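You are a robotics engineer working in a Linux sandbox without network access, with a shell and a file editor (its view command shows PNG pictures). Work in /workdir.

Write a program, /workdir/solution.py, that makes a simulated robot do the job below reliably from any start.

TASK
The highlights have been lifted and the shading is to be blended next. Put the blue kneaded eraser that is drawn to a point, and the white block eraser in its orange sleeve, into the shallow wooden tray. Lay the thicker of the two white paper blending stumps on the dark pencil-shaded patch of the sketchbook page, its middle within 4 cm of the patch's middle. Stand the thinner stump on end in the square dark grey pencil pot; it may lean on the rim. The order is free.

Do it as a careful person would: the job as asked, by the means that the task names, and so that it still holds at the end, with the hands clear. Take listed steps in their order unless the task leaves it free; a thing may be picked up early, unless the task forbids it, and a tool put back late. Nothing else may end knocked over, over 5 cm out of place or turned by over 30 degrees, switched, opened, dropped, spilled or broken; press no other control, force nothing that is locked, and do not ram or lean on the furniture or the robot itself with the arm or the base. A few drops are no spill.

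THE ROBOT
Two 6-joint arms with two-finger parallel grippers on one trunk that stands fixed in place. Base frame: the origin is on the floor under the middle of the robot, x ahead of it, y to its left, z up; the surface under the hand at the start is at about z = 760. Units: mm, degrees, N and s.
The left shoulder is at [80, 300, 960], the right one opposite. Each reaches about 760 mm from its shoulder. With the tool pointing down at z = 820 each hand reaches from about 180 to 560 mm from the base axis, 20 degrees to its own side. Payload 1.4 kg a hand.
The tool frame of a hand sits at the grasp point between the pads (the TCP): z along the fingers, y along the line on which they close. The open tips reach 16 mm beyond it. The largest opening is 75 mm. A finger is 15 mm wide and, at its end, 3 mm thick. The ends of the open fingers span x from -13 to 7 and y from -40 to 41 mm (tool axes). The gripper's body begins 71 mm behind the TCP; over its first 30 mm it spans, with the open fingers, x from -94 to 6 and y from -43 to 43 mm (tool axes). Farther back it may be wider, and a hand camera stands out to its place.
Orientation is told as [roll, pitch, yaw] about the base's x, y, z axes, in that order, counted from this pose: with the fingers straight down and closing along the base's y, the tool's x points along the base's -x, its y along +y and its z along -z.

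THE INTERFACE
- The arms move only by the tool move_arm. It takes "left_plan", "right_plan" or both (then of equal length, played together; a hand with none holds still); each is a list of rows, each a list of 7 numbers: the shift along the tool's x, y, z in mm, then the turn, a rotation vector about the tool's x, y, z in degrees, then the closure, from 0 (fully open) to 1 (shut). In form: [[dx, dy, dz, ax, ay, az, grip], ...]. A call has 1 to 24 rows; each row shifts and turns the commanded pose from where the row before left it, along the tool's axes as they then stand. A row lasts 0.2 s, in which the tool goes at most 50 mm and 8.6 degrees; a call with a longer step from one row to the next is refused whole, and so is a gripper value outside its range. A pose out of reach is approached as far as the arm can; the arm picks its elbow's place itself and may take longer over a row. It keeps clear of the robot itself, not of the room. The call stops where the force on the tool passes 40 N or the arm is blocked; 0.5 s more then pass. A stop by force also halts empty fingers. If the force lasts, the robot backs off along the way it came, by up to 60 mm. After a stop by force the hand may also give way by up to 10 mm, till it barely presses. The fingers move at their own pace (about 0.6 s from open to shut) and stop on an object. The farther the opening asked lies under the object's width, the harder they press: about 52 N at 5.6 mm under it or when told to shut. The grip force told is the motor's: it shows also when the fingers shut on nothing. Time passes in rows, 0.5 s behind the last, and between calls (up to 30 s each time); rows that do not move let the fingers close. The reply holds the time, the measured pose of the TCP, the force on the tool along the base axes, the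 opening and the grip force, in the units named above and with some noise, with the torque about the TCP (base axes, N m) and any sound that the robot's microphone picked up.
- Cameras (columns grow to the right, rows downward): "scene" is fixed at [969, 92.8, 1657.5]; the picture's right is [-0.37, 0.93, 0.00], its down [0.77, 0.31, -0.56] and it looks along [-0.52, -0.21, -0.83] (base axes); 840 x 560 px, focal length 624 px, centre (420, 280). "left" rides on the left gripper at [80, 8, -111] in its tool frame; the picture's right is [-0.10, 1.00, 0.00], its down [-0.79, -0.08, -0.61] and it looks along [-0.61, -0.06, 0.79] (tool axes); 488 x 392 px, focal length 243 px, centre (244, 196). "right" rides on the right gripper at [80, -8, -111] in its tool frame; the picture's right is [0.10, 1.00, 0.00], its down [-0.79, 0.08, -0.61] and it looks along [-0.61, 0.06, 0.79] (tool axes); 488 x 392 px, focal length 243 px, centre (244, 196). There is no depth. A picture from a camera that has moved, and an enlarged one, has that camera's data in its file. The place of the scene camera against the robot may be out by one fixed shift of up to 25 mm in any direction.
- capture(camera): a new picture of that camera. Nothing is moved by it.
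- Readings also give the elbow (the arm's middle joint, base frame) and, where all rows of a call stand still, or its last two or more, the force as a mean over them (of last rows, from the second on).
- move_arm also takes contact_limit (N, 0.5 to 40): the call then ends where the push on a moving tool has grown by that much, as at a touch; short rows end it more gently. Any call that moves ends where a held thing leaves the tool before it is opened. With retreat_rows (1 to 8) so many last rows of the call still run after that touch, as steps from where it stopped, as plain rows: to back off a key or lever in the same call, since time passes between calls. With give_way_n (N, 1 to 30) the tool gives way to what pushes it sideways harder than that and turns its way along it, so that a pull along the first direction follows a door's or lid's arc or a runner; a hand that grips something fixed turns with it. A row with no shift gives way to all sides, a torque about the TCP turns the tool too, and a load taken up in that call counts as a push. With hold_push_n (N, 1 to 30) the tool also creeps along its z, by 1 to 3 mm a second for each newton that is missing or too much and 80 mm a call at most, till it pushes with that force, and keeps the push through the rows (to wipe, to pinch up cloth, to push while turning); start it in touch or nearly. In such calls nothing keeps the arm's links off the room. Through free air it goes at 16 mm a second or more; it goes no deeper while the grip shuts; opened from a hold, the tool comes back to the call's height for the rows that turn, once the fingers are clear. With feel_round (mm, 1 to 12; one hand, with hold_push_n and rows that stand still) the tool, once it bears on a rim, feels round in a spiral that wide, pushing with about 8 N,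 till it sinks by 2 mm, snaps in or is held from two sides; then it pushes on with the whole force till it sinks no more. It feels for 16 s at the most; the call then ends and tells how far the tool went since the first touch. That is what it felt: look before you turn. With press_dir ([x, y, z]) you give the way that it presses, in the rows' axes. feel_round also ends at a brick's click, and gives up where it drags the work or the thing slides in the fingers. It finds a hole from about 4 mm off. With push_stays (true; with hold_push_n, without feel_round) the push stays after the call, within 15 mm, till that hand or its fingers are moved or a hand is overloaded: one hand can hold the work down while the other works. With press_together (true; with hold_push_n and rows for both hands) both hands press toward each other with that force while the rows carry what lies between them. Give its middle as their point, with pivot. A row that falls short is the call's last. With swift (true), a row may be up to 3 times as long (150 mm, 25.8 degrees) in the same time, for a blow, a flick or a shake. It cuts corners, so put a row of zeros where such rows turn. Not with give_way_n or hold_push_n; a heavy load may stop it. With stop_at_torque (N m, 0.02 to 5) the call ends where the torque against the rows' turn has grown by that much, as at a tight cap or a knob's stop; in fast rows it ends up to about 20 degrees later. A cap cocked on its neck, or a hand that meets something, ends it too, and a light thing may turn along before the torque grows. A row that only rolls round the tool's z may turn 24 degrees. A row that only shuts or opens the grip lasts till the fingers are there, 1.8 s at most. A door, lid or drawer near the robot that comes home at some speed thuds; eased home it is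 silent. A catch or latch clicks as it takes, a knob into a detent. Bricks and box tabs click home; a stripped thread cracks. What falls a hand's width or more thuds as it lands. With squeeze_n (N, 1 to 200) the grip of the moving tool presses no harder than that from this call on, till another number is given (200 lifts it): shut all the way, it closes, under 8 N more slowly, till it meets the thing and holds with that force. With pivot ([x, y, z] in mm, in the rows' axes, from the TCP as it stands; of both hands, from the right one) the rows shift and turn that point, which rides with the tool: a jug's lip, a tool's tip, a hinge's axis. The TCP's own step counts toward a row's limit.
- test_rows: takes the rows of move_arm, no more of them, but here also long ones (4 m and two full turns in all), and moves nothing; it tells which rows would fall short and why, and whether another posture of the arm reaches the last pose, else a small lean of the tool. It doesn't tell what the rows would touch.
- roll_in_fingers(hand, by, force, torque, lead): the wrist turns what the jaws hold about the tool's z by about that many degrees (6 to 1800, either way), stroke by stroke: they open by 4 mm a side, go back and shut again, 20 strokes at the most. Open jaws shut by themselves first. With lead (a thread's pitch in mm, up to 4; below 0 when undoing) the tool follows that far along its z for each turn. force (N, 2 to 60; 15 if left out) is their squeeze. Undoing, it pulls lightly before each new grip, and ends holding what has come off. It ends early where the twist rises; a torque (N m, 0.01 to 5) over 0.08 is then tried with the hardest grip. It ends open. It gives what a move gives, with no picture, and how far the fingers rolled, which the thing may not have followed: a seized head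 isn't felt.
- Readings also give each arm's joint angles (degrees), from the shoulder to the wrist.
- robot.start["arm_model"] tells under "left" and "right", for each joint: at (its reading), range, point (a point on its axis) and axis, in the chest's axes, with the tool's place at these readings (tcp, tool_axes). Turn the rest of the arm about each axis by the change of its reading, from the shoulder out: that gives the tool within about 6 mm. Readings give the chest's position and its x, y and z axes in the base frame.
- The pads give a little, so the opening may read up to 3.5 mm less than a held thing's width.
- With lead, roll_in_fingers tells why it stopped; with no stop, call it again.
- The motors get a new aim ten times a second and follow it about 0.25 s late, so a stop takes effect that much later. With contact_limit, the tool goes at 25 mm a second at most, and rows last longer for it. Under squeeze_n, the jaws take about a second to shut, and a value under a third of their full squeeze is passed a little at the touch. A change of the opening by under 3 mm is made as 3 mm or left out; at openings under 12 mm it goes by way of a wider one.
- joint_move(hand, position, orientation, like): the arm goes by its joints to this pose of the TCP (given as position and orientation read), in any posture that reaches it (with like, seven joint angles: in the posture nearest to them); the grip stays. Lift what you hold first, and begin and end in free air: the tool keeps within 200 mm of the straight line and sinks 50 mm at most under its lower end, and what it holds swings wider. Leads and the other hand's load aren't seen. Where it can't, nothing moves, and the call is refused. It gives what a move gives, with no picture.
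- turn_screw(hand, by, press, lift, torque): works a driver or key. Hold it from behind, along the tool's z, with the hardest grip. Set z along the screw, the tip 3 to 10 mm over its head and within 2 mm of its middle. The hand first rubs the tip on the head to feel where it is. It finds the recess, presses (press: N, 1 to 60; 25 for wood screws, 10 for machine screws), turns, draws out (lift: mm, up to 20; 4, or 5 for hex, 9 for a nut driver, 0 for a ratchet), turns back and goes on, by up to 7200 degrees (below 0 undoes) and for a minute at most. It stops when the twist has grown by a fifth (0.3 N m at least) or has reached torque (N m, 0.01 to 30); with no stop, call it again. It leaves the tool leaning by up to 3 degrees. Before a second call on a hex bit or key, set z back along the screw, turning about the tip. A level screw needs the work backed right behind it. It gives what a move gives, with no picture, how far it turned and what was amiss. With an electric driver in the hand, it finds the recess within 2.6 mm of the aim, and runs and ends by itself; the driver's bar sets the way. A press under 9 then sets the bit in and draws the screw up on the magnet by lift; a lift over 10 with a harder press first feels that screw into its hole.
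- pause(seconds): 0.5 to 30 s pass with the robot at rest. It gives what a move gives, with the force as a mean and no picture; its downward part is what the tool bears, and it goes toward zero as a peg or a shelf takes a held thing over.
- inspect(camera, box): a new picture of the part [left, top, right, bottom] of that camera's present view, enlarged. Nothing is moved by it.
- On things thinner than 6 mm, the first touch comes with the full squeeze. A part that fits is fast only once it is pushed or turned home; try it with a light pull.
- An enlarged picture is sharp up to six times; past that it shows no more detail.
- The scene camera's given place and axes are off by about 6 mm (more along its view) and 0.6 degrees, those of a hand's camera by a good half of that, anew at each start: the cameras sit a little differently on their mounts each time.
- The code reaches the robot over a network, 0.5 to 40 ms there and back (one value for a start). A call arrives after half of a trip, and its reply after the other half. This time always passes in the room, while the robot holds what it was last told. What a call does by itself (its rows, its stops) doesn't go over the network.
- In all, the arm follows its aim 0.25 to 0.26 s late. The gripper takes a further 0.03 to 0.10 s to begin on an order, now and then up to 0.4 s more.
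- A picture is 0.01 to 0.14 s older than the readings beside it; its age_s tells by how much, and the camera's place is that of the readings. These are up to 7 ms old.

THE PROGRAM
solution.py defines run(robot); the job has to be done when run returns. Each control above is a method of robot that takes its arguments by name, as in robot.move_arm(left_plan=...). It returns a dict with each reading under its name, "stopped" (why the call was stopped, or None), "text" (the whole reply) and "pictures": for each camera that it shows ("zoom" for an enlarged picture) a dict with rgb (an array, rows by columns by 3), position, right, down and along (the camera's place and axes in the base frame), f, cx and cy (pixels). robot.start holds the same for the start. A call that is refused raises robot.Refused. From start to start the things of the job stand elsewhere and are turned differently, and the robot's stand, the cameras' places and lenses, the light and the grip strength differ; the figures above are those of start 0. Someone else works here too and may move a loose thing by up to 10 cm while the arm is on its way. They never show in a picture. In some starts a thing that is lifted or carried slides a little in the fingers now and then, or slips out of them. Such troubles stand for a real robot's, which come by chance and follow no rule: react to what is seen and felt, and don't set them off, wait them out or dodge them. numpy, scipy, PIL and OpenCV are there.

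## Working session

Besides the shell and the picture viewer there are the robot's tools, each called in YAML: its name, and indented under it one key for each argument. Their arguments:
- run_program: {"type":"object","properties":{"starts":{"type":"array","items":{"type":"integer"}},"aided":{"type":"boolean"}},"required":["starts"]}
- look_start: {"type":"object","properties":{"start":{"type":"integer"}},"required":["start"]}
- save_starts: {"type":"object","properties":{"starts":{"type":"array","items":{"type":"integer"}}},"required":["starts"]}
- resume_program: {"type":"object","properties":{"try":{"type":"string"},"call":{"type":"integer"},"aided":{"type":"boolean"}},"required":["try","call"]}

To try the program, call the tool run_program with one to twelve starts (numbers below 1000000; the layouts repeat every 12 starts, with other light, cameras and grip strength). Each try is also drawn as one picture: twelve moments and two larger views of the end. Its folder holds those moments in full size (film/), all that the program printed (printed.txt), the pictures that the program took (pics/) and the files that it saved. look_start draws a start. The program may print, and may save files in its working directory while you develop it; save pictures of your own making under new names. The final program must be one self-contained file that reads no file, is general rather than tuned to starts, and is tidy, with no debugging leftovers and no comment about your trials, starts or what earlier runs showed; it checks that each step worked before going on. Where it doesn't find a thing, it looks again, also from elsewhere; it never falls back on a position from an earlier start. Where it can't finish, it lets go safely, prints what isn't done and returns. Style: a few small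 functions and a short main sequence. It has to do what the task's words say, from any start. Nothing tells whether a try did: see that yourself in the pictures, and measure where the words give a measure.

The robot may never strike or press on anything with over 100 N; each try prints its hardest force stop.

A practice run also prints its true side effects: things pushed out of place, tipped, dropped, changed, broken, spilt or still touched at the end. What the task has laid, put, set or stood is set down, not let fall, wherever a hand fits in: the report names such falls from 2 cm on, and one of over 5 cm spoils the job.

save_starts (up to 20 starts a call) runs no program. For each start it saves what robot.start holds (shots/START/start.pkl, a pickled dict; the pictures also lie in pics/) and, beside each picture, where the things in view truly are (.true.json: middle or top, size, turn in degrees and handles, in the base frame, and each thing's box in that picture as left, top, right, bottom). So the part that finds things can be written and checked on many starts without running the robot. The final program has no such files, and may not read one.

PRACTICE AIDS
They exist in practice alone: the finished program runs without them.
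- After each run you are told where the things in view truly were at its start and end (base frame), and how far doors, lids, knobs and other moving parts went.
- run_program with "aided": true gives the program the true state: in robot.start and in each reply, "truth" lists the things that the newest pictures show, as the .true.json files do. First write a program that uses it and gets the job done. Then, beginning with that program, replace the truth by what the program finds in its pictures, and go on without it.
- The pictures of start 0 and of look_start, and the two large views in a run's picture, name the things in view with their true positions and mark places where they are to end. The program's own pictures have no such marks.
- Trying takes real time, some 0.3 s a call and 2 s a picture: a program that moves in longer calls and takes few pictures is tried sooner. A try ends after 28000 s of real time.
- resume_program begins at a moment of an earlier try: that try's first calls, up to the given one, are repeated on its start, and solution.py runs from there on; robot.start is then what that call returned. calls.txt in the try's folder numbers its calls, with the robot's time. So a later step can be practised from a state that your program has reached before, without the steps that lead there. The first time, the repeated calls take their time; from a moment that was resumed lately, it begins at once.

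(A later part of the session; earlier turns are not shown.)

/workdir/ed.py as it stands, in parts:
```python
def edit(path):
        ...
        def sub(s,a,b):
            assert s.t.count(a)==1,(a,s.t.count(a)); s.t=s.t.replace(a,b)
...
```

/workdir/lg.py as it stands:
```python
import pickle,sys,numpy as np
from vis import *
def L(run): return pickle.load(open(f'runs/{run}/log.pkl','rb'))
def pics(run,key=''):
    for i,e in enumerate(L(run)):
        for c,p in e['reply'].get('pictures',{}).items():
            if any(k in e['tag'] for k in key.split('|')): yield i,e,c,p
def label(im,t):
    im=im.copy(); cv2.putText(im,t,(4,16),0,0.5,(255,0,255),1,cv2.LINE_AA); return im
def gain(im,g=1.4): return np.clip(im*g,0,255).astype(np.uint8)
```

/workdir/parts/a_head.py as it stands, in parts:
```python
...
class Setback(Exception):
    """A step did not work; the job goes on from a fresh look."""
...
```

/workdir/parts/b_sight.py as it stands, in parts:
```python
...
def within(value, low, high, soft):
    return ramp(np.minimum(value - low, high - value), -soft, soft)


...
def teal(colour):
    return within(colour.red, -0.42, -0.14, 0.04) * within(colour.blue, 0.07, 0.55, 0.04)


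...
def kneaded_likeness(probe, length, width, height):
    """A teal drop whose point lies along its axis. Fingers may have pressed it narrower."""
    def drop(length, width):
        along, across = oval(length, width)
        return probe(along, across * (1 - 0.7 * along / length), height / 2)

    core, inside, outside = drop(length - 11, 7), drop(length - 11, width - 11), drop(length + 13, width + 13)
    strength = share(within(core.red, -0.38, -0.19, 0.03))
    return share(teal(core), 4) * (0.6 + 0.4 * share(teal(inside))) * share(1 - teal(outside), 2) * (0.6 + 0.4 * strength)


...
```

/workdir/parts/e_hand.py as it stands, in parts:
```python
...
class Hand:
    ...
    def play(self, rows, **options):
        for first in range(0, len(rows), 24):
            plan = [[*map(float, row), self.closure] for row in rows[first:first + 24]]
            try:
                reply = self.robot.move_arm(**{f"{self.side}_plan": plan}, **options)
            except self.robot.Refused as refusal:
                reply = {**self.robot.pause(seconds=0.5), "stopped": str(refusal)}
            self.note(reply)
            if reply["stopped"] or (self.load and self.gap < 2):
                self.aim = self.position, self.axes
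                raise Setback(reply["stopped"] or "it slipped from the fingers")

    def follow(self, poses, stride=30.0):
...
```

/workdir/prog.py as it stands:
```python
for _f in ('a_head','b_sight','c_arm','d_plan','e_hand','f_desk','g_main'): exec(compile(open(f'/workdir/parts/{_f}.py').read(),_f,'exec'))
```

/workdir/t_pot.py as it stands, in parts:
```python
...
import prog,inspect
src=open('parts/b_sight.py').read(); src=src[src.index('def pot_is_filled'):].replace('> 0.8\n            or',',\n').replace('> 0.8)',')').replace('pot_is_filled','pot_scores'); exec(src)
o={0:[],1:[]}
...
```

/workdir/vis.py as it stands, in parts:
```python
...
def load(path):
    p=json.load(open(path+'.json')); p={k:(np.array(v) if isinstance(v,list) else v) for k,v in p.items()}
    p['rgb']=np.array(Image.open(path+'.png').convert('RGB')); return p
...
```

```bash
cd /workdir; cat parts/f_desk.py parts/g_main.py; cat build.sh; cat parts/x_dev.py
```

```text
# ---------------------------------------------------------------- keeping track of the desk

LOOKOUT_JOINTS = [np.array([swing, 12.0, 100.0, 55.0, 90.0, 0.0]) for swing in (-5, 25, 55)]


class Desk:
    """Where the things are, in the frame in which the hands move."""

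    def __init__(self, robot):
        self.robot = robot
        self.tint = tint_of(robot.start["pictures"]["scene"])
        self.hands = {side: Hand(robot, side, self.tint) for side in MIRROR}
        self.things, self.view, self.outline = {}, None, None
        self.laid, self.arrived = set(), set()  # let go at its goal; seen there
        self.surveyed = set()  # placed by the scene camera alone
        self.doubted = []  # sightings that have not led to a grip
        self.tried = {name: [] for name in GOALS}  # grips that have not brought a thing to its goal
        self.shift, self.shifts = np.zeros(2), []  # how far the scene camera is out

    def obstacles(self, name):
        return [thing for thing in self.things.values() if thing.name not in (name, "patch")]

    def overview(self):
        """The scene camera's picture, put together from four enlarged quarters."""
        rows, columns = np.array(self.robot.start["pictures"]["scene"]["rgb"].shape[:2]) // 2
        tiles = [[self.robot.inspect(camera="scene", box=[int(edge) for edge in (left, top, left + columns, top + rows)])
                  ["pictures"]["zoom"] for left in (0, columns)] for top in (0, rows)]
        rgb = np.vstack([np.hstack([tile["rgb"] for tile in row]) for row in tiles])
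        return View({**tiles[0][0], "rgb": rgb, "position": tiles[0][0]["position"] + np.append(self.shift, 0)}, self.tint)

    def reframe(self, shift):
        for thing in self.things.values():
            thing.xy = thing.xy + shift - self.shift
        self.shift = shift

    def settle(self):
        """Go back from what the last posture saw to what all postures agree on."""
        if self.shifts:
            self.reframe(np.median(self.shifts, 0))

    def locate(self, view, name, middle=DESK, reach=400, lenience=1.0):
        """The best sighting of a thing on the table, or None. What is known to be another thing does not count."""
        found = find(view, name, np.append(middle[:2], FLOOR), reach, 4, self.outline)
        if name == "thin stump" and (twin := self.things.get("thick stump")):
            found = [thing for thing in found if (abs(twin.local(thing.xy)) > ([60, 18] if view is self.view else [90, 45])).any()]
        for thing in found:
            if name in GOALS and "headphones" in self.things:
                thing.score *= ramp(norm(thing.xy - self.things["headphones"].xy), 60, 150)
            if view is self.view:
                thing.score *= 0.9 ** sum(other.name == name and norm(other.xy - thing.xy) < 40 for other in self.doubted)
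        best = max(found, key=lambda thing: thing.score, default=None)
        return best if best and best.score > LOOKS[name].least * lenience else None

    def at_goal(self, thing):
        goal = self.things.get(GOALS[thing.name])
        if goal is None or goal.name == "pot":
            return False
        if goal.name == "patch":
            return norm(thing.xy - goal.xy) < 27
        return (abs(goal.local(thing.xy)) < np.array(goal.size[:2]) / 2 - 12).all()

    def survey(self):
        """With the arms out of the way, find every thing and see which have arrived."""
        for hand in self.hands.values():
            with suppress(Setback):
                hand.park()
        self.settle()
        self.view = view = self.overview()
        self.outline = table_outline(view)
        self.surveyed = set()
        for name in ("headphones", "tray", "patch", "pot"):
            self.enter(self.locate(view, name))
        pot = self.things.get("pot")
        filled = bool(pot and self.tried["thin stump"] and pot_is_filled(view, pot))
        if pot:
            view.hide(pot.corners(TABLE, TABLE + pot.size[2]))
        for name, goal in GOALS.items():
            self.things.pop(name, None)
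            seen = None
            if name in self.laid and goal != "pot":
                seen = sight(view, replace(self.things[goal], name=name, floor=FLOOR), 75, lenience=0.55)
            if not (seen and self.at_goal(seen)):
                seen = self.locate(view, name, lenience=1.4 if goal == "pot" and filled and name in self.laid else 1)
            self.enter(seen)
        self.arrived = {name for name, goal in GOALS.items()
                        if (self.at_goal(self.things[name]) if name in self.things else goal == "pot" and filled)}

    def enter(self, seen):
        if seen:
            self.things[seen.name] = seen
            self.surveyed.add(seen.name)

    def is_done(self, name):
        """What fell into its place is laid again, unless it is out of the fingers' way in the pot."""
        return name in self.arrived and (name in self.laid or GOALS[name] == "pot")

    def search(self, name):
        """Look over the table with the hands' cameras for a thing that the scene camera does not show."""
        for hand in self.hands.values():
            for joints in LOOKOUT_JOINTS:
                hand.travel(*pose_for(hand.side, joints))
                view = hand.view()
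                for other in self.obstacles(name):
                    if other.size[2] > 50:
                        view.hide(other.corners(TABLE, TABLE + other.size[2]))
                if seen := self.locate(view, name, hand.position, 300):
                    self.things[name] = seen
                    return
            hand.park()
        self.doubted.clear()
        raise Setback(f"the {name} is nowhere to be seen")

    def check(self, hand, name):
        """Look at a thing with a hand's camera; returns the camera's place if the thing is where it was thought."""
        known, view = self.things[name], hand.view()
        near, best = recognise(view, known), self.locate(view, name, known.xy, 130)
        seen = turned_like(best, known) if best and (near is None or best.score > 1.4 * near.score) else near
        if seen is None:
            raise Setback(f"the {name} is not where it was")
        offset = seen.xy - known.xy
        in_place = norm(offset) < (35 if self.shifts else 50) and abs(seen.yaw - known.yaw) < 25
        if in_place and name in self.surveyed and norm(self.shift + offset) < 60:
            self.reframe(self.shift + offset)
            self.shifts.append(self.shift)
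        self.surveyed.discard(name)
        self.things[name] = seen
        return view.origin if in_place else None


# ---------------------------------------------------------------- the job

SQUEEZE = {"kneaded eraser": 1, "block eraser": 15, "thick stump": 20, "thin stump": 20}  # putty keeps every dent
GAP_WHEN_HELD = {"kneaded eraser": (14.5, 28), "block eraser": (9, 26), "thick stump": (8.8, 14), "thin stump": (4.5, 8.8)}
POT_ENTRY = 116.0  # the foot is looked at once more this far above the pot's floor
POT_CORNER = 42.0  # how far towards a corner the stump is held where it passes the rim
ROUNDS, ATTEMPTS = 2, 5


def places_for(desk, name):
    """Where a thing may end, and from what height it is brought down there."""
    thing, goal = desk.things[name], desk.things[GOALS[name]]
    if goal.name == "pot":
        return standing_places(thing, goal, desk.view.origin), POT_APPROACH
    return goal_places(thing, goal, desk.obstacles(name)), CARRY_HEIGHT


def halfway_places(desk, name):
    """Free places on the cloth from which the thing can be taken to its goal with a plain grip."""
    thing, obstacles = desk.things[name], desk.obstacles(name)
    onward, grip = choose_grip(thing, *places_for(desk, name), obstacles, anywhere=True)
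    middles, spots = square(DESK, 300, 25), []
    middles = middles[(desk.outline.find_simplex(middles[:, None, :2] + np.transpose(oval(170, 170))) >= 0).all(-1)]
    footprint = np.meshgrid(np.linspace(-1, 1, 11) * (thing.size[0] / 2 + 25), np.linspace(-40, 40, 7))
    for yaw in range(0, 360, 20) if grip else ():
        free = np.nan_to_num(cloth(desk.view.prober(middles, heading(yaw), False)(*footprint, 0))).mean(-1)
        position, axes = grip.pose(Thing(name, np.zeros(2), yaw))
        costs = 20 * (1 - free) + strain(grip.side, middles * [1, 1, 0] + position, axes[None], 32, obstacles)
        spots += [(middles[i, :2], yaw + flip, onward + costs[i])
                  for i in np.argsort(costs)[:12] if free[i] > 0.9 for flip in (0, 180)]
    return lying_places(thing, spots, obstacles) if spots else None


def plan(desk, name, failed):
    """A grip for the thing, and places to lay it halfway if its goal is awkward to reach in one go."""
    thing, obstacles = desk.things[name], desk.obstacles(name)
    cost, grip = choose_grip(thing, *places_for(desk, name), obstacles, failed)
    if cost > 3.5 and (halfway := halfway_places(desk, name)):
        detour, other_grip = choose_grip(thing, halfway, CARRY_HEIGHT, obstacles, failed)
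        if detour + 0.5 < cost:
            return other_grip, halfway
    if grip is None:
        raise Setback(f"neither hand can take the {name} there")
    return grip, None


def approach(desk, name):
    """Bring a hand over the thing, planning anew if it has been moved meanwhile."""
    failed = list(desk.tried[name])
    for _ in range(4):
        grip, halfway = plan(desk, name, failed)
        desk.tried[name] = failed + [grip]
        hand = desk.hands[grip.side]
        for other in desk.hands.values():
            if other is not hand:
                other.park()
        hand.travel(*grip.look_pose(desk.things[name]))
        eye = desk.check(hand, name)
        thing = desk.things[name]
        if eye is not None and joint_room(grip.side, *grip.pose(thing)) > 2:
            return hand, grip, eye, halfway
    raise Setback(f"the {name} does not stay within reach")


def pick(hand, thing, grip, eye):
    """Come down over the thing, steering by the hand's camera, feel for what it lies on, and take it."""
    hand.set_gap(thing.size[1] + SPARE_GAP, squeeze_n=SQUEEZE[thing.name])
    confirmed = False
    for height in (75, 45, 24):
        position, axes = grip.pose(thing)
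        hand.lower_to(above(hand.side, position, axes, height), axes)
        view = hand.view()
        seen = sight(view, thing, 15, lenience=0.78, aligned=True)
        if seen and (abs(thing.local(seen.xy)) < [24, 12]).all():
            thing, eye, confirmed = seen, view.origin, True
    if not confirmed:
        raise Setback(f"from close by, the {thing.name} does not show under the fingers")
    error = hand.touch_along(*grip.pose(thing), thing.at(thing.floor + thing.size[2] / 2) - eye)
    thing = replace(thing, xy=thing.xy + error[:2], floor=thing.floor + error[2])
    source = hand.position, hand.axes
    hand.shut()
    if not GAP_WHEN_HELD[thing.name][0] < hand.gap < GAP_WHEN_HELD[thing.name][1]:
        raise Setback(f"the fingers did not close on the {thing.name}")
    middle, axes = held_at(*source, thing)
    hand.load = Load((middle, axes), middle + np.outer(np.linspace(-0.5, 0.5, 7), axes[:, 0] * thing.size[0]), source)
    hand.rise(CARRY_HEIGHT)


def destination(desk, hand, name, places, rise):
    _, position, axes = best_place(hand.side, hand.load.held, places, rise, desk.obstacles(name), hand.axes)
    if position is None:
        raise Setback(f"the hand cannot set the {name} down there")
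    return position, axes


def lay(desk, hand, name):
    """Look at the goal from over its near end, and set the thing down on it."""
    for _ in range(4):
        position, axes = destination(desk, hand, name, *places_for(desk, name))
        lookout = desk.things[GOALS[name]].at(position[2] + CARRY_HEIGHT) + 35 * axes[:, 0] * [1, 1, 0]
        if not np.isfinite(strain(hand.side, lookout, axes, 30, desk.obstacles(name))):
            lookout = position + CARRY_HEIGHT * UP
        hand.travel(lookout, axes, desk.obstacles(name))
        if desk.check(hand, GOALS[name]) is not None:
            return hand.set_down(*destination(desk, hand, name, *places_for(desk, name)), desk.obstacles(name))
    raise Setback(f"the {GOALS[name]} does not stay in place")


def sight_pot(desk, view):
    return sight(view, replace(desk.things["pot"], floor=TABLE), 130, lenience=0.75)


def hover_over_pot(desk, hand, name):
    """Hold the stump upright over the pot; returns the pose that stands it inside, and a view of both."""
    for _ in range(4):
        position, axes = destination(desk, hand, name, *places_for(desk, name))
        hand.travel(position + POT_APPROACH * UP, axes, desk.obstacles(name))
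        hand.reach(position + POT_APPROACH * UP, axes)
        known, view = desk.things["pot"], desk.overview()
        if (seen := sight_pot(desk, view)) is None:
            break
        desk.things["pot"] = seen
        if norm(seen.xy - known.xy) < 15:
            return position + np.append(seen.xy - known.xy, 0), axes, view
    raise Setback("the pot is not where it was")


def stand(desk, hand, name):
    """Steer the stump's foot into the pot by the scene camera, and let go once it bears on the bottom."""
    planned, axes, view = hover_over_pot(desk, hand, name)
    foot, top = sorted(hand.load.points[[0, -1]], key=lambda end: (axes @ end)[2])
    upward = (top - foot) / norm(top - foot)
    position, errors = planned, []
    for height in (POT_APPROACH, POT_ENTRY):
        if height == POT_ENTRY:
            hand.lower_to(position + height * UP, axes)
            view = desk.overview()
            if (seen := sight_pot(desk, view)) and norm(seen.xy - desk.things["pot"].xy) > 20:
                raise Setback("the pot has been moved")
        if (error := foot_error(view, hand.position + hand.axes @ foot, hand.axes @ upward)) is not None:
            errors.append(error)
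            position = planned - min(errors, key=lambda error: error[2])  # a dim end may look short, but not long
            hand.reach(position + height * UP, axes)
    # Let go far from the corner, the stump would topple onto the rim and its foot would skid.
    lean = axes @ upward * [1, 1, 0]
    hand.lower_to(position + 36 * UP, axes)
    hand.touch_along(position, axes, desk.things["pot"].at(TABLE + POT_ENTRY) - view.origin,
                     onward=lean * (POT_CORNER / norm(lean) - SIZES["pot"][2]))
    hand.rise(1)
    hand.let_go()


def transfer(desk, name):
    for needed in (GOALS[name], name):
        if needed not in desk.things:
            desk.search(needed)
    desk.doubted.append(replace(desk.things[name]))
    hand, grip, eye, halfway = approach(desk, name)
    pick(hand, desk.things[name], grip, eye)
    desk.laid.discard(name)
    desk.doubted.clear()
    desk.settle()
    if not halfway and np.isinf(best_place(hand.side, hand.load.held, *places_for(desk, name), desk.obstacles(name))[0]):
        halfway = halfway_places(desk, name)
    if halfway:
        hand.set_down(*destination(desk, hand, name, halfway, CARRY_HEIGHT), desk.obstacles(name))
        desk.tried[name].clear()
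    else:
        (stand if GOALS[name] == "pot" else lay)(desk, hand, name)
        desk.laid.add(name)


def back_off(desk, name):
    """After a setback, put back what a hand still holds, and lift it clear."""
    for hand in desk.hands.values():
        with suppress(Setback):
            if hand.load:
                hand.set_gap(0)
                hand.rise(max(0, TABLE + 140 - (hand.position + hand.load.points @ hand.axes.T)[:, 2].min()))
                hand.set_down(*hand.load.source, desk.obstacles(name))
        with suppress(Setback):
            if hand.load or hand.position[2] < TABLE + 100:
                hand.let_go()


def run(robot):
    desk = Desk(robot)
    desk.survey()
    for _, name, _ in product(range(ROUNDS), GOALS, range(ATTEMPTS)):
        if desk.is_done(name):
            continue
        try:
            transfer(desk, name)
        except Setback as setback:
            print(f"Setback with the {name}: {setback}")
            back_off(desk, name)
        desk.survey()
    for name, goal in GOALS.items():
        print(f"The {name} is at the {goal}." if name in desk.arrived else f"Not done: the {name} is not at the {goal}.")
cd /workdir; cat parts/{a_head,b_sight,c_arm,d_plan,e_hand,f_desk,g_main}.py > solution.py
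[ -n "$1" ] && cat parts/x_dev.py >> solution.py
[ "$1" = fault ] && echo "P_MOVE,P_LATE,P_GOAL,P_SLIP=$2" >> solution.py && cat parts/x_fault.py >> solution.py
python -m py_compile solution.py; wc -l solution.py
# dev only
import pickle, sys, time
LOG=[]; LAST={}
NAMES={'kneaded eraser':'pointed kneaded eraser','block eraser':'white block eraser','thick stump':'thick blending stump','thin stump':'thin blending stump','tray':'wooden tool tray','pot':'pencil pot','book':'sketchbook','phone':'mobile phone'}
DBG=open('dbg.txt','w'); CUR=['']
def dbg(*a): print(len(LOG)-1,*a,file=DBG,flush=True)
def stack():
    f=sys._getframe(2); o=[]
    while f and f.f_code.co_name!='run':
        if f.f_code.co_name[0] not in '<_' and f.f_code.co_name not in('f','w','keep'): o.append(f.f_code.co_name)
        f=f.f_back
    return '/'.join(o[::-1])
class Spy:
    def __init__(s,r): s.r=r; s.start=r.start; s.Refused=r.Refused; s.keep('start',{},r.start)
    def keep(s,n,k,rep):
        T={t['name']:t for t in rep.get('truth') or []}
        for a,b in NAMES.items():
            if b in T:
                t={x:y for x,y in T[b].items() if x not in('name','size')}
                if a in LAST and a!=CUR[0] and norm(np.subtract(t['centre'],LAST[a]['centre']))>4: dbg('MOVED',a,np.subtract(t['centre'],LAST[a]['centre']),stack())
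                LAST[a]=t
        LOG.append(dict(call=n,args=k,tag=stack()+':'+CUR[0],truth=dict(LAST),reply={a:b for a,b in rep.items() if a not in('truth','text')}))
        if rep.get('stopped'): dbg('STOP',rep['stopped'],stack())
    def __getattr__(s,n):
        def f(**k):
            rep=getattr(s.r,n)(**k); s.keep(n,k,rep); return rep
        return f
def tell(t):
    if t is None: return 'None'
    if t.name in LAST:
        T=LAST[t.name]; u=Thing(t.name,np.array(T['centre'][:2]),T.get('yaw',t.yaw)); d=u.local(t.xy)
        return f'{t.name[:5]} {t.score:.2f} ({d[0]:.0f},{d[1]:.0f},{(t.yaw-u.yaw+45)%90-45:.0f})'
    return f'{t.name[:5]} {t.score:.2f} {t.xy.round()} {t.yaw:.0f}'
def wrap(owner,name,after):
    g=getattr(owner,name) if owner else globals()[name]
    def w(*a,**k):
        r=g(*a,**k); after(r,*a,**k); return r
    if owner: setattr(owner,name,w)
    else: globals()[name]=w
wrap(None,'sight',lambda r,v,t,*a,**k: 'recognise' in stack() or dbg(' sight',stack().split('/')[-1],tell(r)))
wrap(None,'recognise',lambda r,v,t: dbg(' recog',tell(r),r and r.floor-FLOOR))
wrap(None,'foot_error',lambda r,v,f,a: dbg(' foot',None if r is None else r.round(),f.round(),LAST.get('thin stump')))
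wrap(None,'plan',lambda r,d,n,f: dbg('plan',n,*vars(r[0]).values(),'RELAY' if r[1] else ''))
wrap(Desk,'survey',lambda r,d: dbg('survey',d.shift.round(),sorted(x[:5] for x in d.arrived),'|'.join(tell(t) for t in d.things.values())))
wrap(Hand,'touch_down',lambda r,h,p,a: dbg(' touch',(h.position-p).round(),h.gap))
wrap(None,'pick',lambda r,h,*a: dbg(' gap',h.gap))
_transfer=transfer
def transfer(desk,name):
    CUR[0]=name
    try: _transfer(desk,name)
    except Setback as e: dbg('SETBACK',e); raise
_run=run
def run(robot):
    try: _run(Spy(robot))
    finally:
        for n in GOALS:
            if n in LAST:
                T=LAST[n]; g=LAST.get(GOALS[n])
                dbg('end',n,Thing('tray',np.array(g['centre'][:2]),g['yaw']).local(T['centre']).round() if g else T['centre'],T['centre'][2],T.get('foot_top_z'))
        pickle.dump(LOG,open('log.pkl','wb'))
```

```bash
cd /workdir; cat data.py; cat t_kn2.py; python - <<'E'
from data import *
import pickle
log=pickle.load(open('runs/031_start2007/log.pkl','rb'))
for i in range(26,66):
    e=log[i]; r=e['reply']
    a=e['args']
    g=a.get('right_plan',[[None]*7])[-1][-1]
    print(i,e['call'],e['tag'][-50:],g,r.get('right_position'),r.get('right_finger_gap'),r.get('right_grip_force'),r.get('clock'),r.get('stopped'))
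E
```

```text
from lg import *
import glob
def stitched(run):
    T=list(pics(run,'tile')); P=[t[3] for t in T]
    p=dict(P[0]); p['rgb']=np.vstack([np.hstack([P[0]['rgb'],P[1]['rgb']]),np.hstack([P[2]['rgb'],P[3]['rgb']])])
    return p,T[-1][1]['truth']
from data import *
for f in sorted(glob.glob('runs/01[5-9]*/dbg.txt')+glob.glob('runs/0[2-9]*/dbg.txt')):
    r=f.split('/')[1]
    if len(sys.argv)>1 and r<sys.argv[1]: continue
    if not glob.glob(f'runs/{r}/log.pkl'): continue
    LL=L(r); o=[]; g0=None; F=[]
    for i,l in enumerate(LL):
        if l['call']=='move_arm' and l['tag'].endswith('kneaded eraser'):
            side='left' if 'left_plan' in l['args'] else 'right'; rep=l['reply']
            if l['args'][side+'_plan'][0][6]==1.0:
                g=rep[side+'_finger_gap']; F.append(rep[side+'_grip_force'])
                if g0 is None or abs(g-g0)>0.9: o.append('%.1f@%s'%(g,'/'.join(l['tag'].split('/')[3:5])[:14]))
                g0=g
            else: g0=None
    if len(o)>2 or len(sys.argv)>1: print(r[4:],np.percentile(F,[10,50,100]).round(1),*o)
26 move_arm _along/touch_down/reach/follow/play:kneaded eraser 0.3466666666666667 [379.3, -149.5, 781.0] 48.0 0.1 45.0 None
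27 move_arm /touch_along/touch_down/follow/play:kneaded eraser 0.3466666666666667 [379.1, -149.3, 781.4] 48.0 0.0 45.7 None
28 move_arm fer/transfer/pick/shut/set_gap/play:kneaded eraser 1.0 [378.3, -147.5, 781.0] 21.4 1.5 48.8 None
29 move_arm fer/transfer/pick/shut/set_gap/play:kneaded eraser 1.0 [378.3, -147.5, 781.0] 21.4 1.6 50.1 None
30 move_arm ransfer/pick/rise/reach/follow/play:kneaded eraser 1.0 [378.1, -148.9, 829.5] 21.1 0.0 51.9 None
31 move_arm fer/transfer/lay/travel/follow/play:kneaded eraser 1.0 [345.7, 92.8, 831.5] 21.1 1.1 57.2 None
32 capture transfer/transfer/lay/check/view:kneaded eraser None None None None None None
33 move_arm fer/lay/set_down/travel/follow/play:kneaded eraser 1.0 [335.0, 92.8, 824.1] 21.1 0.9 59.1 None
34 move_arm set_down/lower_to/reach/follow/play:kneaded eraser 1.0 [334.5, 96.6, 814.8] 21.1 0.8 60.2 None
35 move_arm set_down/lower_to/reach/follow/play:kneaded eraser 1.0 [335.1, 96.9, 807.8] 21.1 1.3 61.0 None
36 move_arm t_down/touch_down/reach/follow/play:kneaded eraser 0.7186666666666666 [335.1, 96.8, 803.1] 21.1 1.0 61.7 None
37 move_arm t_down/touch_down/reach/follow/play:kneaded eraser 0.7186666666666666 [335.3, 96.7, 798.2] 21.1 0.9 62.4 None
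38 move_arm t_down/touch_down/reach/follow/play:kneaded eraser 0.7186666666666666 [336.2, 96.3, 793.2] 21.1 0.4 63.1 None
39 move_arm t_down/touch_down/reach/follow/play:kneaded eraser 0.7186666666666666 [335.2, 96.3, 787.4] 21.1 0.5 63.8 None
40 move_arm t_down/touch_down/reach/follow/play:kneaded eraser 0.7186666666666666 [333.8, 95.9, 782.0] 21.1 1.1 64.5 None
41 move_arm t_down/touch_down/reach/follow/play:kneaded eraser 0.7186666666666666 [334.0, 96.2, 781.2] 21.1 1.7 65.2 None
42 move_arm t_down/touch_down/reach/follow/play:kneaded eraser 0.7186666666666666 [334.1, 96.3, 780.6] 21.4 1.3 66.0 None
43 move_arm lay/set_down/touch_down/follow/play:kneaded eraser 0.7186666666666666 [334.3, 95.8, 781.2] 21.1 1.1 66.8 stopped in row 1 (right hand): the held thing left the tool; the commanded pose is now the measured one
44 move_arm back_off/set_gap/play:kneaded eraser 1.0 [334.5, 95.8, 781.5] 21.1 1.1 68.2 None
45 move_arm back_off/rise/reach/follow/play:kneaded eraser 1.0 [335.8, 95.4, 909.3] 21.1 0.2 71.6 None
46 move_arm ack_off/set_down/travel/follow/play:kneaded eraser 1.0 [377.5, -147.5, 827.4] 21.1 0.7 76.9 None
47 move_arm set_down/lower_to/reach/follow/play:kneaded eraser 1.0 [376.9, -149.9, 816.6] 21.1 0.0 77.8 None
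48 move_arm set_down/lower_to/reach/follow/play:kneaded eraser 1.0 [379.5, -149.2, 808.3] 21.1 0.7 78.5 None
49 move_arm t_down/touch_down/reach/follow/play:kneaded eraser 0.7186666666666666 [378.5, -149.4, 804.4] 21.1 0.9 79.2 None
50 move_arm t_down/touch_down/reach/follow/play:kneaded eraser 0.7186666666666666 [378.9, -149.8, 801.0] 21.1 0.8 79.9 None
51 move_arm t_down/touch_down/reach/follow/play:kneaded eraser 0.7186666666666666 [378.7, -150.6, 795.1] 21.1 1.0 80.7 None
52 move_arm t_down/touch_down/reach/follow/play:kneaded eraser 0.7186666666666666 [378.9, -148.7, 790.7] 21.1 0.7 81.4 None
53 move_arm t_down/touch_down/reach/follow/play:kneaded eraser 0.7186666666666666 [381.7, -147.5, 788.9] 21.1 0.8 82.1 None
54 move_arm t_down/touch_down/reach/follow/play:kneaded eraser 0.7186666666666666 [376.6, -151.0, 784.8] 21.1 0.8 82.8 None
55 move_arm t_down/touch_down/reach/follow/play:kneaded eraser 0.7186666666666666 [376.0, -150.9, 781.3] 21.1 0.7 83.5 None
56 move_arm t_down/touch_down/reach/follow/play:kneaded eraser 0.7186666666666666 [376.3, -150.8, 781.2] 21.1 0.7 84.2 None
57 move_arm t_down/touch_down/reach/follow/play:kneaded eraser 0.7186666666666666 [375.9, -150.2, 780.9] 21.1 1.0 84.9 None
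58 move_arm off/set_down/touch_down/follow/play:kneaded eraser 0.7186666666666666 [375.8, -150.6, 781.4] 21.1 0.6 85.7 None
59 move_arm ck_off/set_down/let_go/set_gap/play:kneaded eraser 0.612 [376.7, -151.9, 781.3] 29.3 0.1 87.2 None
60 move_arm ck_off/set_down/let_go/set_gap/play:kneaded eraser 0.43866666666666665 [377.5, -153.6, 781.5] 42.0 0.1 88.7 None
61 move_arm _down/let_go/rise/reach/follow/play:kneaded eraser 0.43866666666666665 [375.6, -153.0, 889.5] 42.2 0.1 91.6 None
62 move_arm survey/park/travel/follow/play:kneaded eraser 0.0 [206.4, -628.4, 975.3] 74.9 0.1 96.9 None
63 move_arm survey/park/travel/follow/play:kneaded eraser 0.0 [206.2, -628.6, 975.5] 74.9 0.1 97.6 None
64 inspect survey/overview:kneaded eraser None None None None None None
65 inspect survey/overview:kneaded eraser None None None None None None
```

```bash
cd /workdir; cat t_sc.py t_set.py; (time python t_sc.py knead) 2>&1 | tail -30; (time python t_set.py knead) 2>&1 | tail -30
```

```text
# scene views (surveys) of all logs: true and false scores.  usage: t_sc.py name...
from t_set import *
import os
def build():
    os.makedirs('scenes',exist_ok=True)
    for r in sorted(x[5:] for x in glob.glob('runs/0*') if x[5:8]>='009'):
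        if os.path.exists(f'scenes/{r}.pkl') or not os.path.exists(f'runs/{r}/log.pkl'): continue
        LL=L(r); o=[]; last=None
        if 'scene' not in LL[0]['reply'].get('pictures',{}): continue
        tint=tint_of(LL[0]['reply']['pictures']['scene'])
        I=[i for i,e in enumerate(LL) if e['call']=='inspect' and ('tile' in e['tag'] or 'survey' in e['tag'])][3::4]
        for i in I:
            key=[np.round(np.array(t['centre'])/8).tolist() for t in LL[i]['truth'].values()]
            if key==last or not key: continue
            last=key; R=[LL[j]['reply']['pictures']['zoom'] for j in range(i-3,i+1)]
            p=dict(R[0],rgb=np.vstack([np.hstack([R[0]['rgb'],R[1]['rgb']]),np.hstack([R[2]['rgb'],R[3]['rgb']])]))
            o.append(dict(run=r,i=i,p=p,tint=tint,truth=LL[i]['truth'],first=not o))
        pickle.dump(o,open(f'scenes/{r}.pkl','wb'))
def scenes(first=True,since=''):
    for f in sorted(glob.glob('scenes/*')):
        if f[7:]<since: continue
        for e in pickle.load(open(f,'rb')):
            if e['first'] or not first: yield e
def sc_eval(names,first=True,since=''):
    rows={n:[] for n in names}
    for e in scenes(first,since):
        v=View(e['p'],e['tint']); ol=table_outline(v)
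        for name in names:
            if name not in e['truth'] or (name!='pot' and e['truth'][name]['centre'][2]>785): continue
            t=true_thing(e,name); F=find(v,name,DESK+[0,0,3],400,4,ol)
            good=[f for f in F if norm(f.xy-t.xy)<50]; bad=[f for f in F if norm(f.xy-t.xy)>75]
            if name=='thin stump': bad=[f for f in bad if norm(f.xy-true_thing(e,'thick stump').xy)>70]
            rows[name].append((good[0].score if good else 0,bad[0].score if bad else 0,e['run'].split('start')[1]+'/'+str(e['i']),None))
    for n in names: print(n); report(rows[n])
if __name__=='__main__':
    build(); sc_eval([next(k for k in SIZES if k.startswith(n)) for n in sys.argv[1:]])
from data import *
from prog import *
def entries(name,keys):
    for f in sorted(glob.glob('sets/*')):
        for e in pickle.load(open(f,'rb')):
            tag,n=e['tag'].split(':')
            if any(k in tag for k in keys.split('|')) and (n==name or GOALS.get(n)==name) and name in e['truth']: yield e
def mkview(e):
    v=View(e['p'],e['tint'])
    for part in silhouette(e['gap']): v.hide(e['pos']+part@e['ax'].T)
    return v
def true_thing(e,name):
    T=e['truth'][name]; return Thing(name,np.array(T['centre'][:2]),T.get('yaw',e['truth'].get('book',{'yaw':0})['yaw']-161))
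def evaluate(name,keys='approach|hover|near|pick',reach=130):
    rows=[]
    for e in entries(name,keys):
        t=true_thing(e,name)
        if norm(t.xy-e['pos'][:2])>130 or e['truth'][name]['centre'][2]>785: continue
        F=find(mkview(e),name,t.at(FLOOR),reach,4)
        good=[f for f in F if (abs(t.local(f.xy))<[50,28]).all() and (name=='kneaded eraser' or abs((f.yaw-t.yaw+90)%180-90)<14)]
        bad=[f for f in F if not (abs(t.local(f.xy))<[70,28]).all()]
        rows.append((good[0].score if good else 0,bad[0].score if bad else 0,e['run'].split('start')[1]+'/'+str(e['i']),e))
    return rows
def report(rows):
    print(len(rows),'true low:',*[f'{a:.2f}({c})' for a,b,c,_ in sorted(rows,key=lambda r:r[0])[:10]],'| med',np.median([r[0] for r in rows]).round(2))
    print('   false high:',*[f'{b:.2f}({c})' for a,b,c,_ in sorted(rows,key=lambda r:-r[1])[:7]],'| med',np.median([r[1] for r in rows]).round(2))
if __name__=='__main__':
    for n in sys.argv[1:]:
        name=next(k for k in SIZES if k.startswith(n)); print(name); report(evaluate(name))
kneaded eraser
49 true low: 0.87(35/6) 0.87(35/6) 0.98(127/7) 0.98(21/6) 1.00(120/7) 1.00(121/7) 1.00(122/7) 1.00(123/7) 1.00(124/7) 1.00(125/7) | med 1.0
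   false high: 0.77(76/6) 0.77(129/7) 0.76(127/7) 0.75(24/6) 0.72(49/6) 0.70(23/6) 0.68(40/6) | med 0.58

real	0m13.774s
user	0m17.243s
sys	0m1.592s
kneaded eraser
144 true low: 0.23(28/83) 0.48(1006/16) 0.61(26/270) 0.63(29/70) 0.63(23/105) 0.65(1006/13) 0.66(26/70) 0.70(23/80) 0.90(29/265) 0.90(1006/9) | med 1.0
   false high: 0.87(26/270) 0.15(1006/16) 0.12(51/54) 0.11(23/9) 0.09(22/9) 0.09(21/9) 0.09(50/8) | med 0.01

real	0m18.032s
user	0m16.321s
sys	0m1.304s
```

```bash
cd /workdir; cat prog.py ed.py; cp parts/b_sight.py /tmp/b_sight.bak; cat > /tmp/e.py <<'E'
from ed import edit
with edit('parts/b_sight.py') as e:
    e.sub("within(colour.red, -0.42, -0.14, 0.04)","within(colour.red, -0.55, -0.14, 0.04)")
    e.sub("within(core.red, -0.38, -0.19, 0.03)","within(core.red, -0.5, -0.19, 0.03)")
with edit('parts/e_hand.py') as e:
    e.sub("""            if reply["stopped"] or (self.load and self.gap < 2):
                self.aim = self.position, self.axes
                raise Setback(reply["stopped"] or "it slipped from the fingers")
""","""            if trouble := reply["stopped"] or (self.load and self.gap < 2 and "it slipped from the fingers"):
                self.aim = self.position, self.axes
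                if not (self.closure < 1 and "left the tool" in trouble):  # loose fingers lose a thing as it lands
                    raise Setback(trouble)
""")
E
python -c "import sys; sys.path.insert(0,'.'); exec(open('/tmp/e.py').read())"; bash build.sh; python t_sc.py knead; python t_set.py knead
```

```text
for _f in ('a_head','b_sight','c_arm','d_plan','e_hand','f_desk','g_main'): exec(compile(open(f'/workdir/parts/{_f}.py').read(),_f,'exec'))
def edit(path):
    class Ed:
        def __enter__(s): s.t=open(path).read(); return s
        def __exit__(s,*a):
            if a[0] is None: open(path,'w').write(s.t)
        def between(s,a,b,new):
            i=s.t.index(a); j=s.t.index(b,i+1) if b else len(s.t); s.t=s.t[:i]+new+s.t[j:]
        def sub(s,a,b):
            assert s.t.count(a)==1,(a,s.t.count(a)); s.t=s.t.replace(a,b)
    return Ed()
1144 solution.py
kneaded eraser
49 true low: 0.83(35/6) 0.83(35/6) 0.91(127/7) 0.93(120/7) 0.94(23/6) 0.95(20/6) 0.96(130/7) 0.96(67/6) 0.97(70/6) 0.98(47/6) | med 1.0
   false high: 0.99(126/7) 0.99(50/6) 0.98(25/6) 0.98(45/6) 0.97(121/7) 0.96(26/6) 0.96(29/6) | med 0.67
kneaded eraser
144 true low: 0.23(28/83) 0.61(26/270) 0.63(29/70) 0.65(23/105) 0.67(26/70) 0.71(23/80) 0.83(1006/16) 0.90(29/265) 0.90(1006/13) 0.93(40/9) | med 1.0
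   false high: 0.87(26/270) 0.38(4/11) 0.37(4/6) 0.34(28/24) 0.33(28/13) 0.32(40/9) 0.32(4/9) | med 0.09
```

```bash
cd /workdir; for v in "-0.50 -0.38" "-0.47 -0.38" "-0.45 -0.40" "-0.50 -0.36"; do set -- $v; cp /tmp/b_sight.bak parts/b_sight.py; sed -i "s/within(colour.red, -0.42, -0.14, 0.04)/within(colour.red, $1, -0.14, 0.04)/; s/within(core.red, -0.38, -0.19, 0.03)/within(core.red, $2, -0.19, 0.03)/" parts/b_sight.py; echo $v; python t_sc.py knead; python t_set.py knead; done; cp /tmp/b_sight.bak parts/b_sight.py
```

```text
-0.50 -0.38
kneaded eraser
49 true low: 0.81(35/6) 0.81(35/6) 0.91(127/7) 0.97(20/6) 0.97(70/6) 0.98(21/6) 0.99(130/7) 0.99(48/6) 0.99(50/6) 1.00(48/6) | med 1.0
   false high: 0.83(129/7) 0.78(70/6) 0.78(76/6) 0.78(25/6) 0.76(121/7) 0.75(24/6) 0.75(127/7) | med 0.64
kneaded eraser
144 true low: 0.23(28/83) 0.61(26/270) 0.63(29/70) 0.63(23/105) 0.66(26/70) 0.69(1006/16) 0.70(23/80) 0.73(1006/13) 0.90(29/265) 0.93(1006/9) | med 1.0
   false high: 0.87(26/270) 0.18(4/6) 0.17(22/9) 0.16(51/54) 0.15(51/16) 0.15(4/11) 0.15(1006/16) | med 0.08
-0.47 -0.38
kneaded eraser
49 true low: 0.81(35/6) 0.81(35/6) 0.93(127/7) 0.98(21/6) 0.99(70/6) 1.00(61/6) 1.00(120/7) 1.00(121/7) 1.00(122/7) 1.00(123/7) | med 1.0
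   false high: 0.81(129/7) 0.78(76/6) 0.78(70/6) 0.77(121/7) 0.75(127/7) 0.74(25/6) 0.73(24/6) | med 0.62
kneaded eraser
144 true low: 0.23(28/83) 0.61(26/270) 0.63(29/70) 0.63(23/105) 0.65(1006/16) 0.66(26/70) 0.69(1006/13) 0.70(23/80) 0.90(29/265) 0.92(1006/9) | med 1.0
   false high: 0.87(26/270) 0.15(51/54) 0.15(1006/16) 0.13(23/9) 0.13(22/9) 0.11(9/5) 0.11(0/5) | med 0.05
-0.45 -0.40
kneaded eraser
49 true low: 0.83(35/6) 0.83(35/6) 0.95(127/7) 0.98(21/6) 1.00(120/7) 1.00(121/7) 1.00(122/7) 1.00(123/7) 1.00(124/7) 1.00(125/7) | med 1.0
   false high: 0.82(70/6) 0.81(121/7) 0.80(129/7) 0.78(76/6) 0.76(127/7) 0.76(25/6) 0.75(24/6) | med 0.6
kneaded eraser
144 true low: 0.23(28/83) 0.61(26/270) 0.63(29/70) 0.64(23/105) 0.66(1006/16) 0.67(26/70) 0.71(23/80) 0.75(1006/13) 0.90(29/265) 0.93(40/9) | med 1.0
   false high: 0.87(26/270) 0.15(1006/16) 0.14(51/54) 0.12(23/9) 0.10(51/58) 0.10(9/5) 0.10(0/5) | med 0.03
-0.50 -0.36
kneaded eraser
49 true low: 0.79(35/6) 0.79(35/6) 0.91(127/7) 0.97(20/6) 0.97(70/6) 0.98(21/6) 0.99(61/6) 0.99(130/7) 0.99(50/6) 1.00(120/7) | med 1.0
   false high: 0.82(129/7) 0.78(76/6) 0.75(127/7) 0.74(25/6) 0.74(45/6) 0.73(50/6) 0.73(24/6) | med 0.63
kneaded eraser
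144 true low: 0.23(28/83) 0.62(1006/16) 0.63(29/70) 0.63(23/105) 0.65(26/70) 0.68(1006/13) 0.69(23/80) 0.72(26/270) 0.87(1006/9) 0.90(29/265) | med 1.0
   false high: 0.86(26/270) 0.17(4/6) 0.17(22/9) 0.16(51/54) 0.15(51/16) 0.15(1006/16) 0.15(4/11) | med 0.08
```

```bash
cd /workdir; diff /tmp/b_sight.bak parts/b_sight.py; bash build.sh; grep -c dbg solution.py
```

```text
1144 solution.py
0
```

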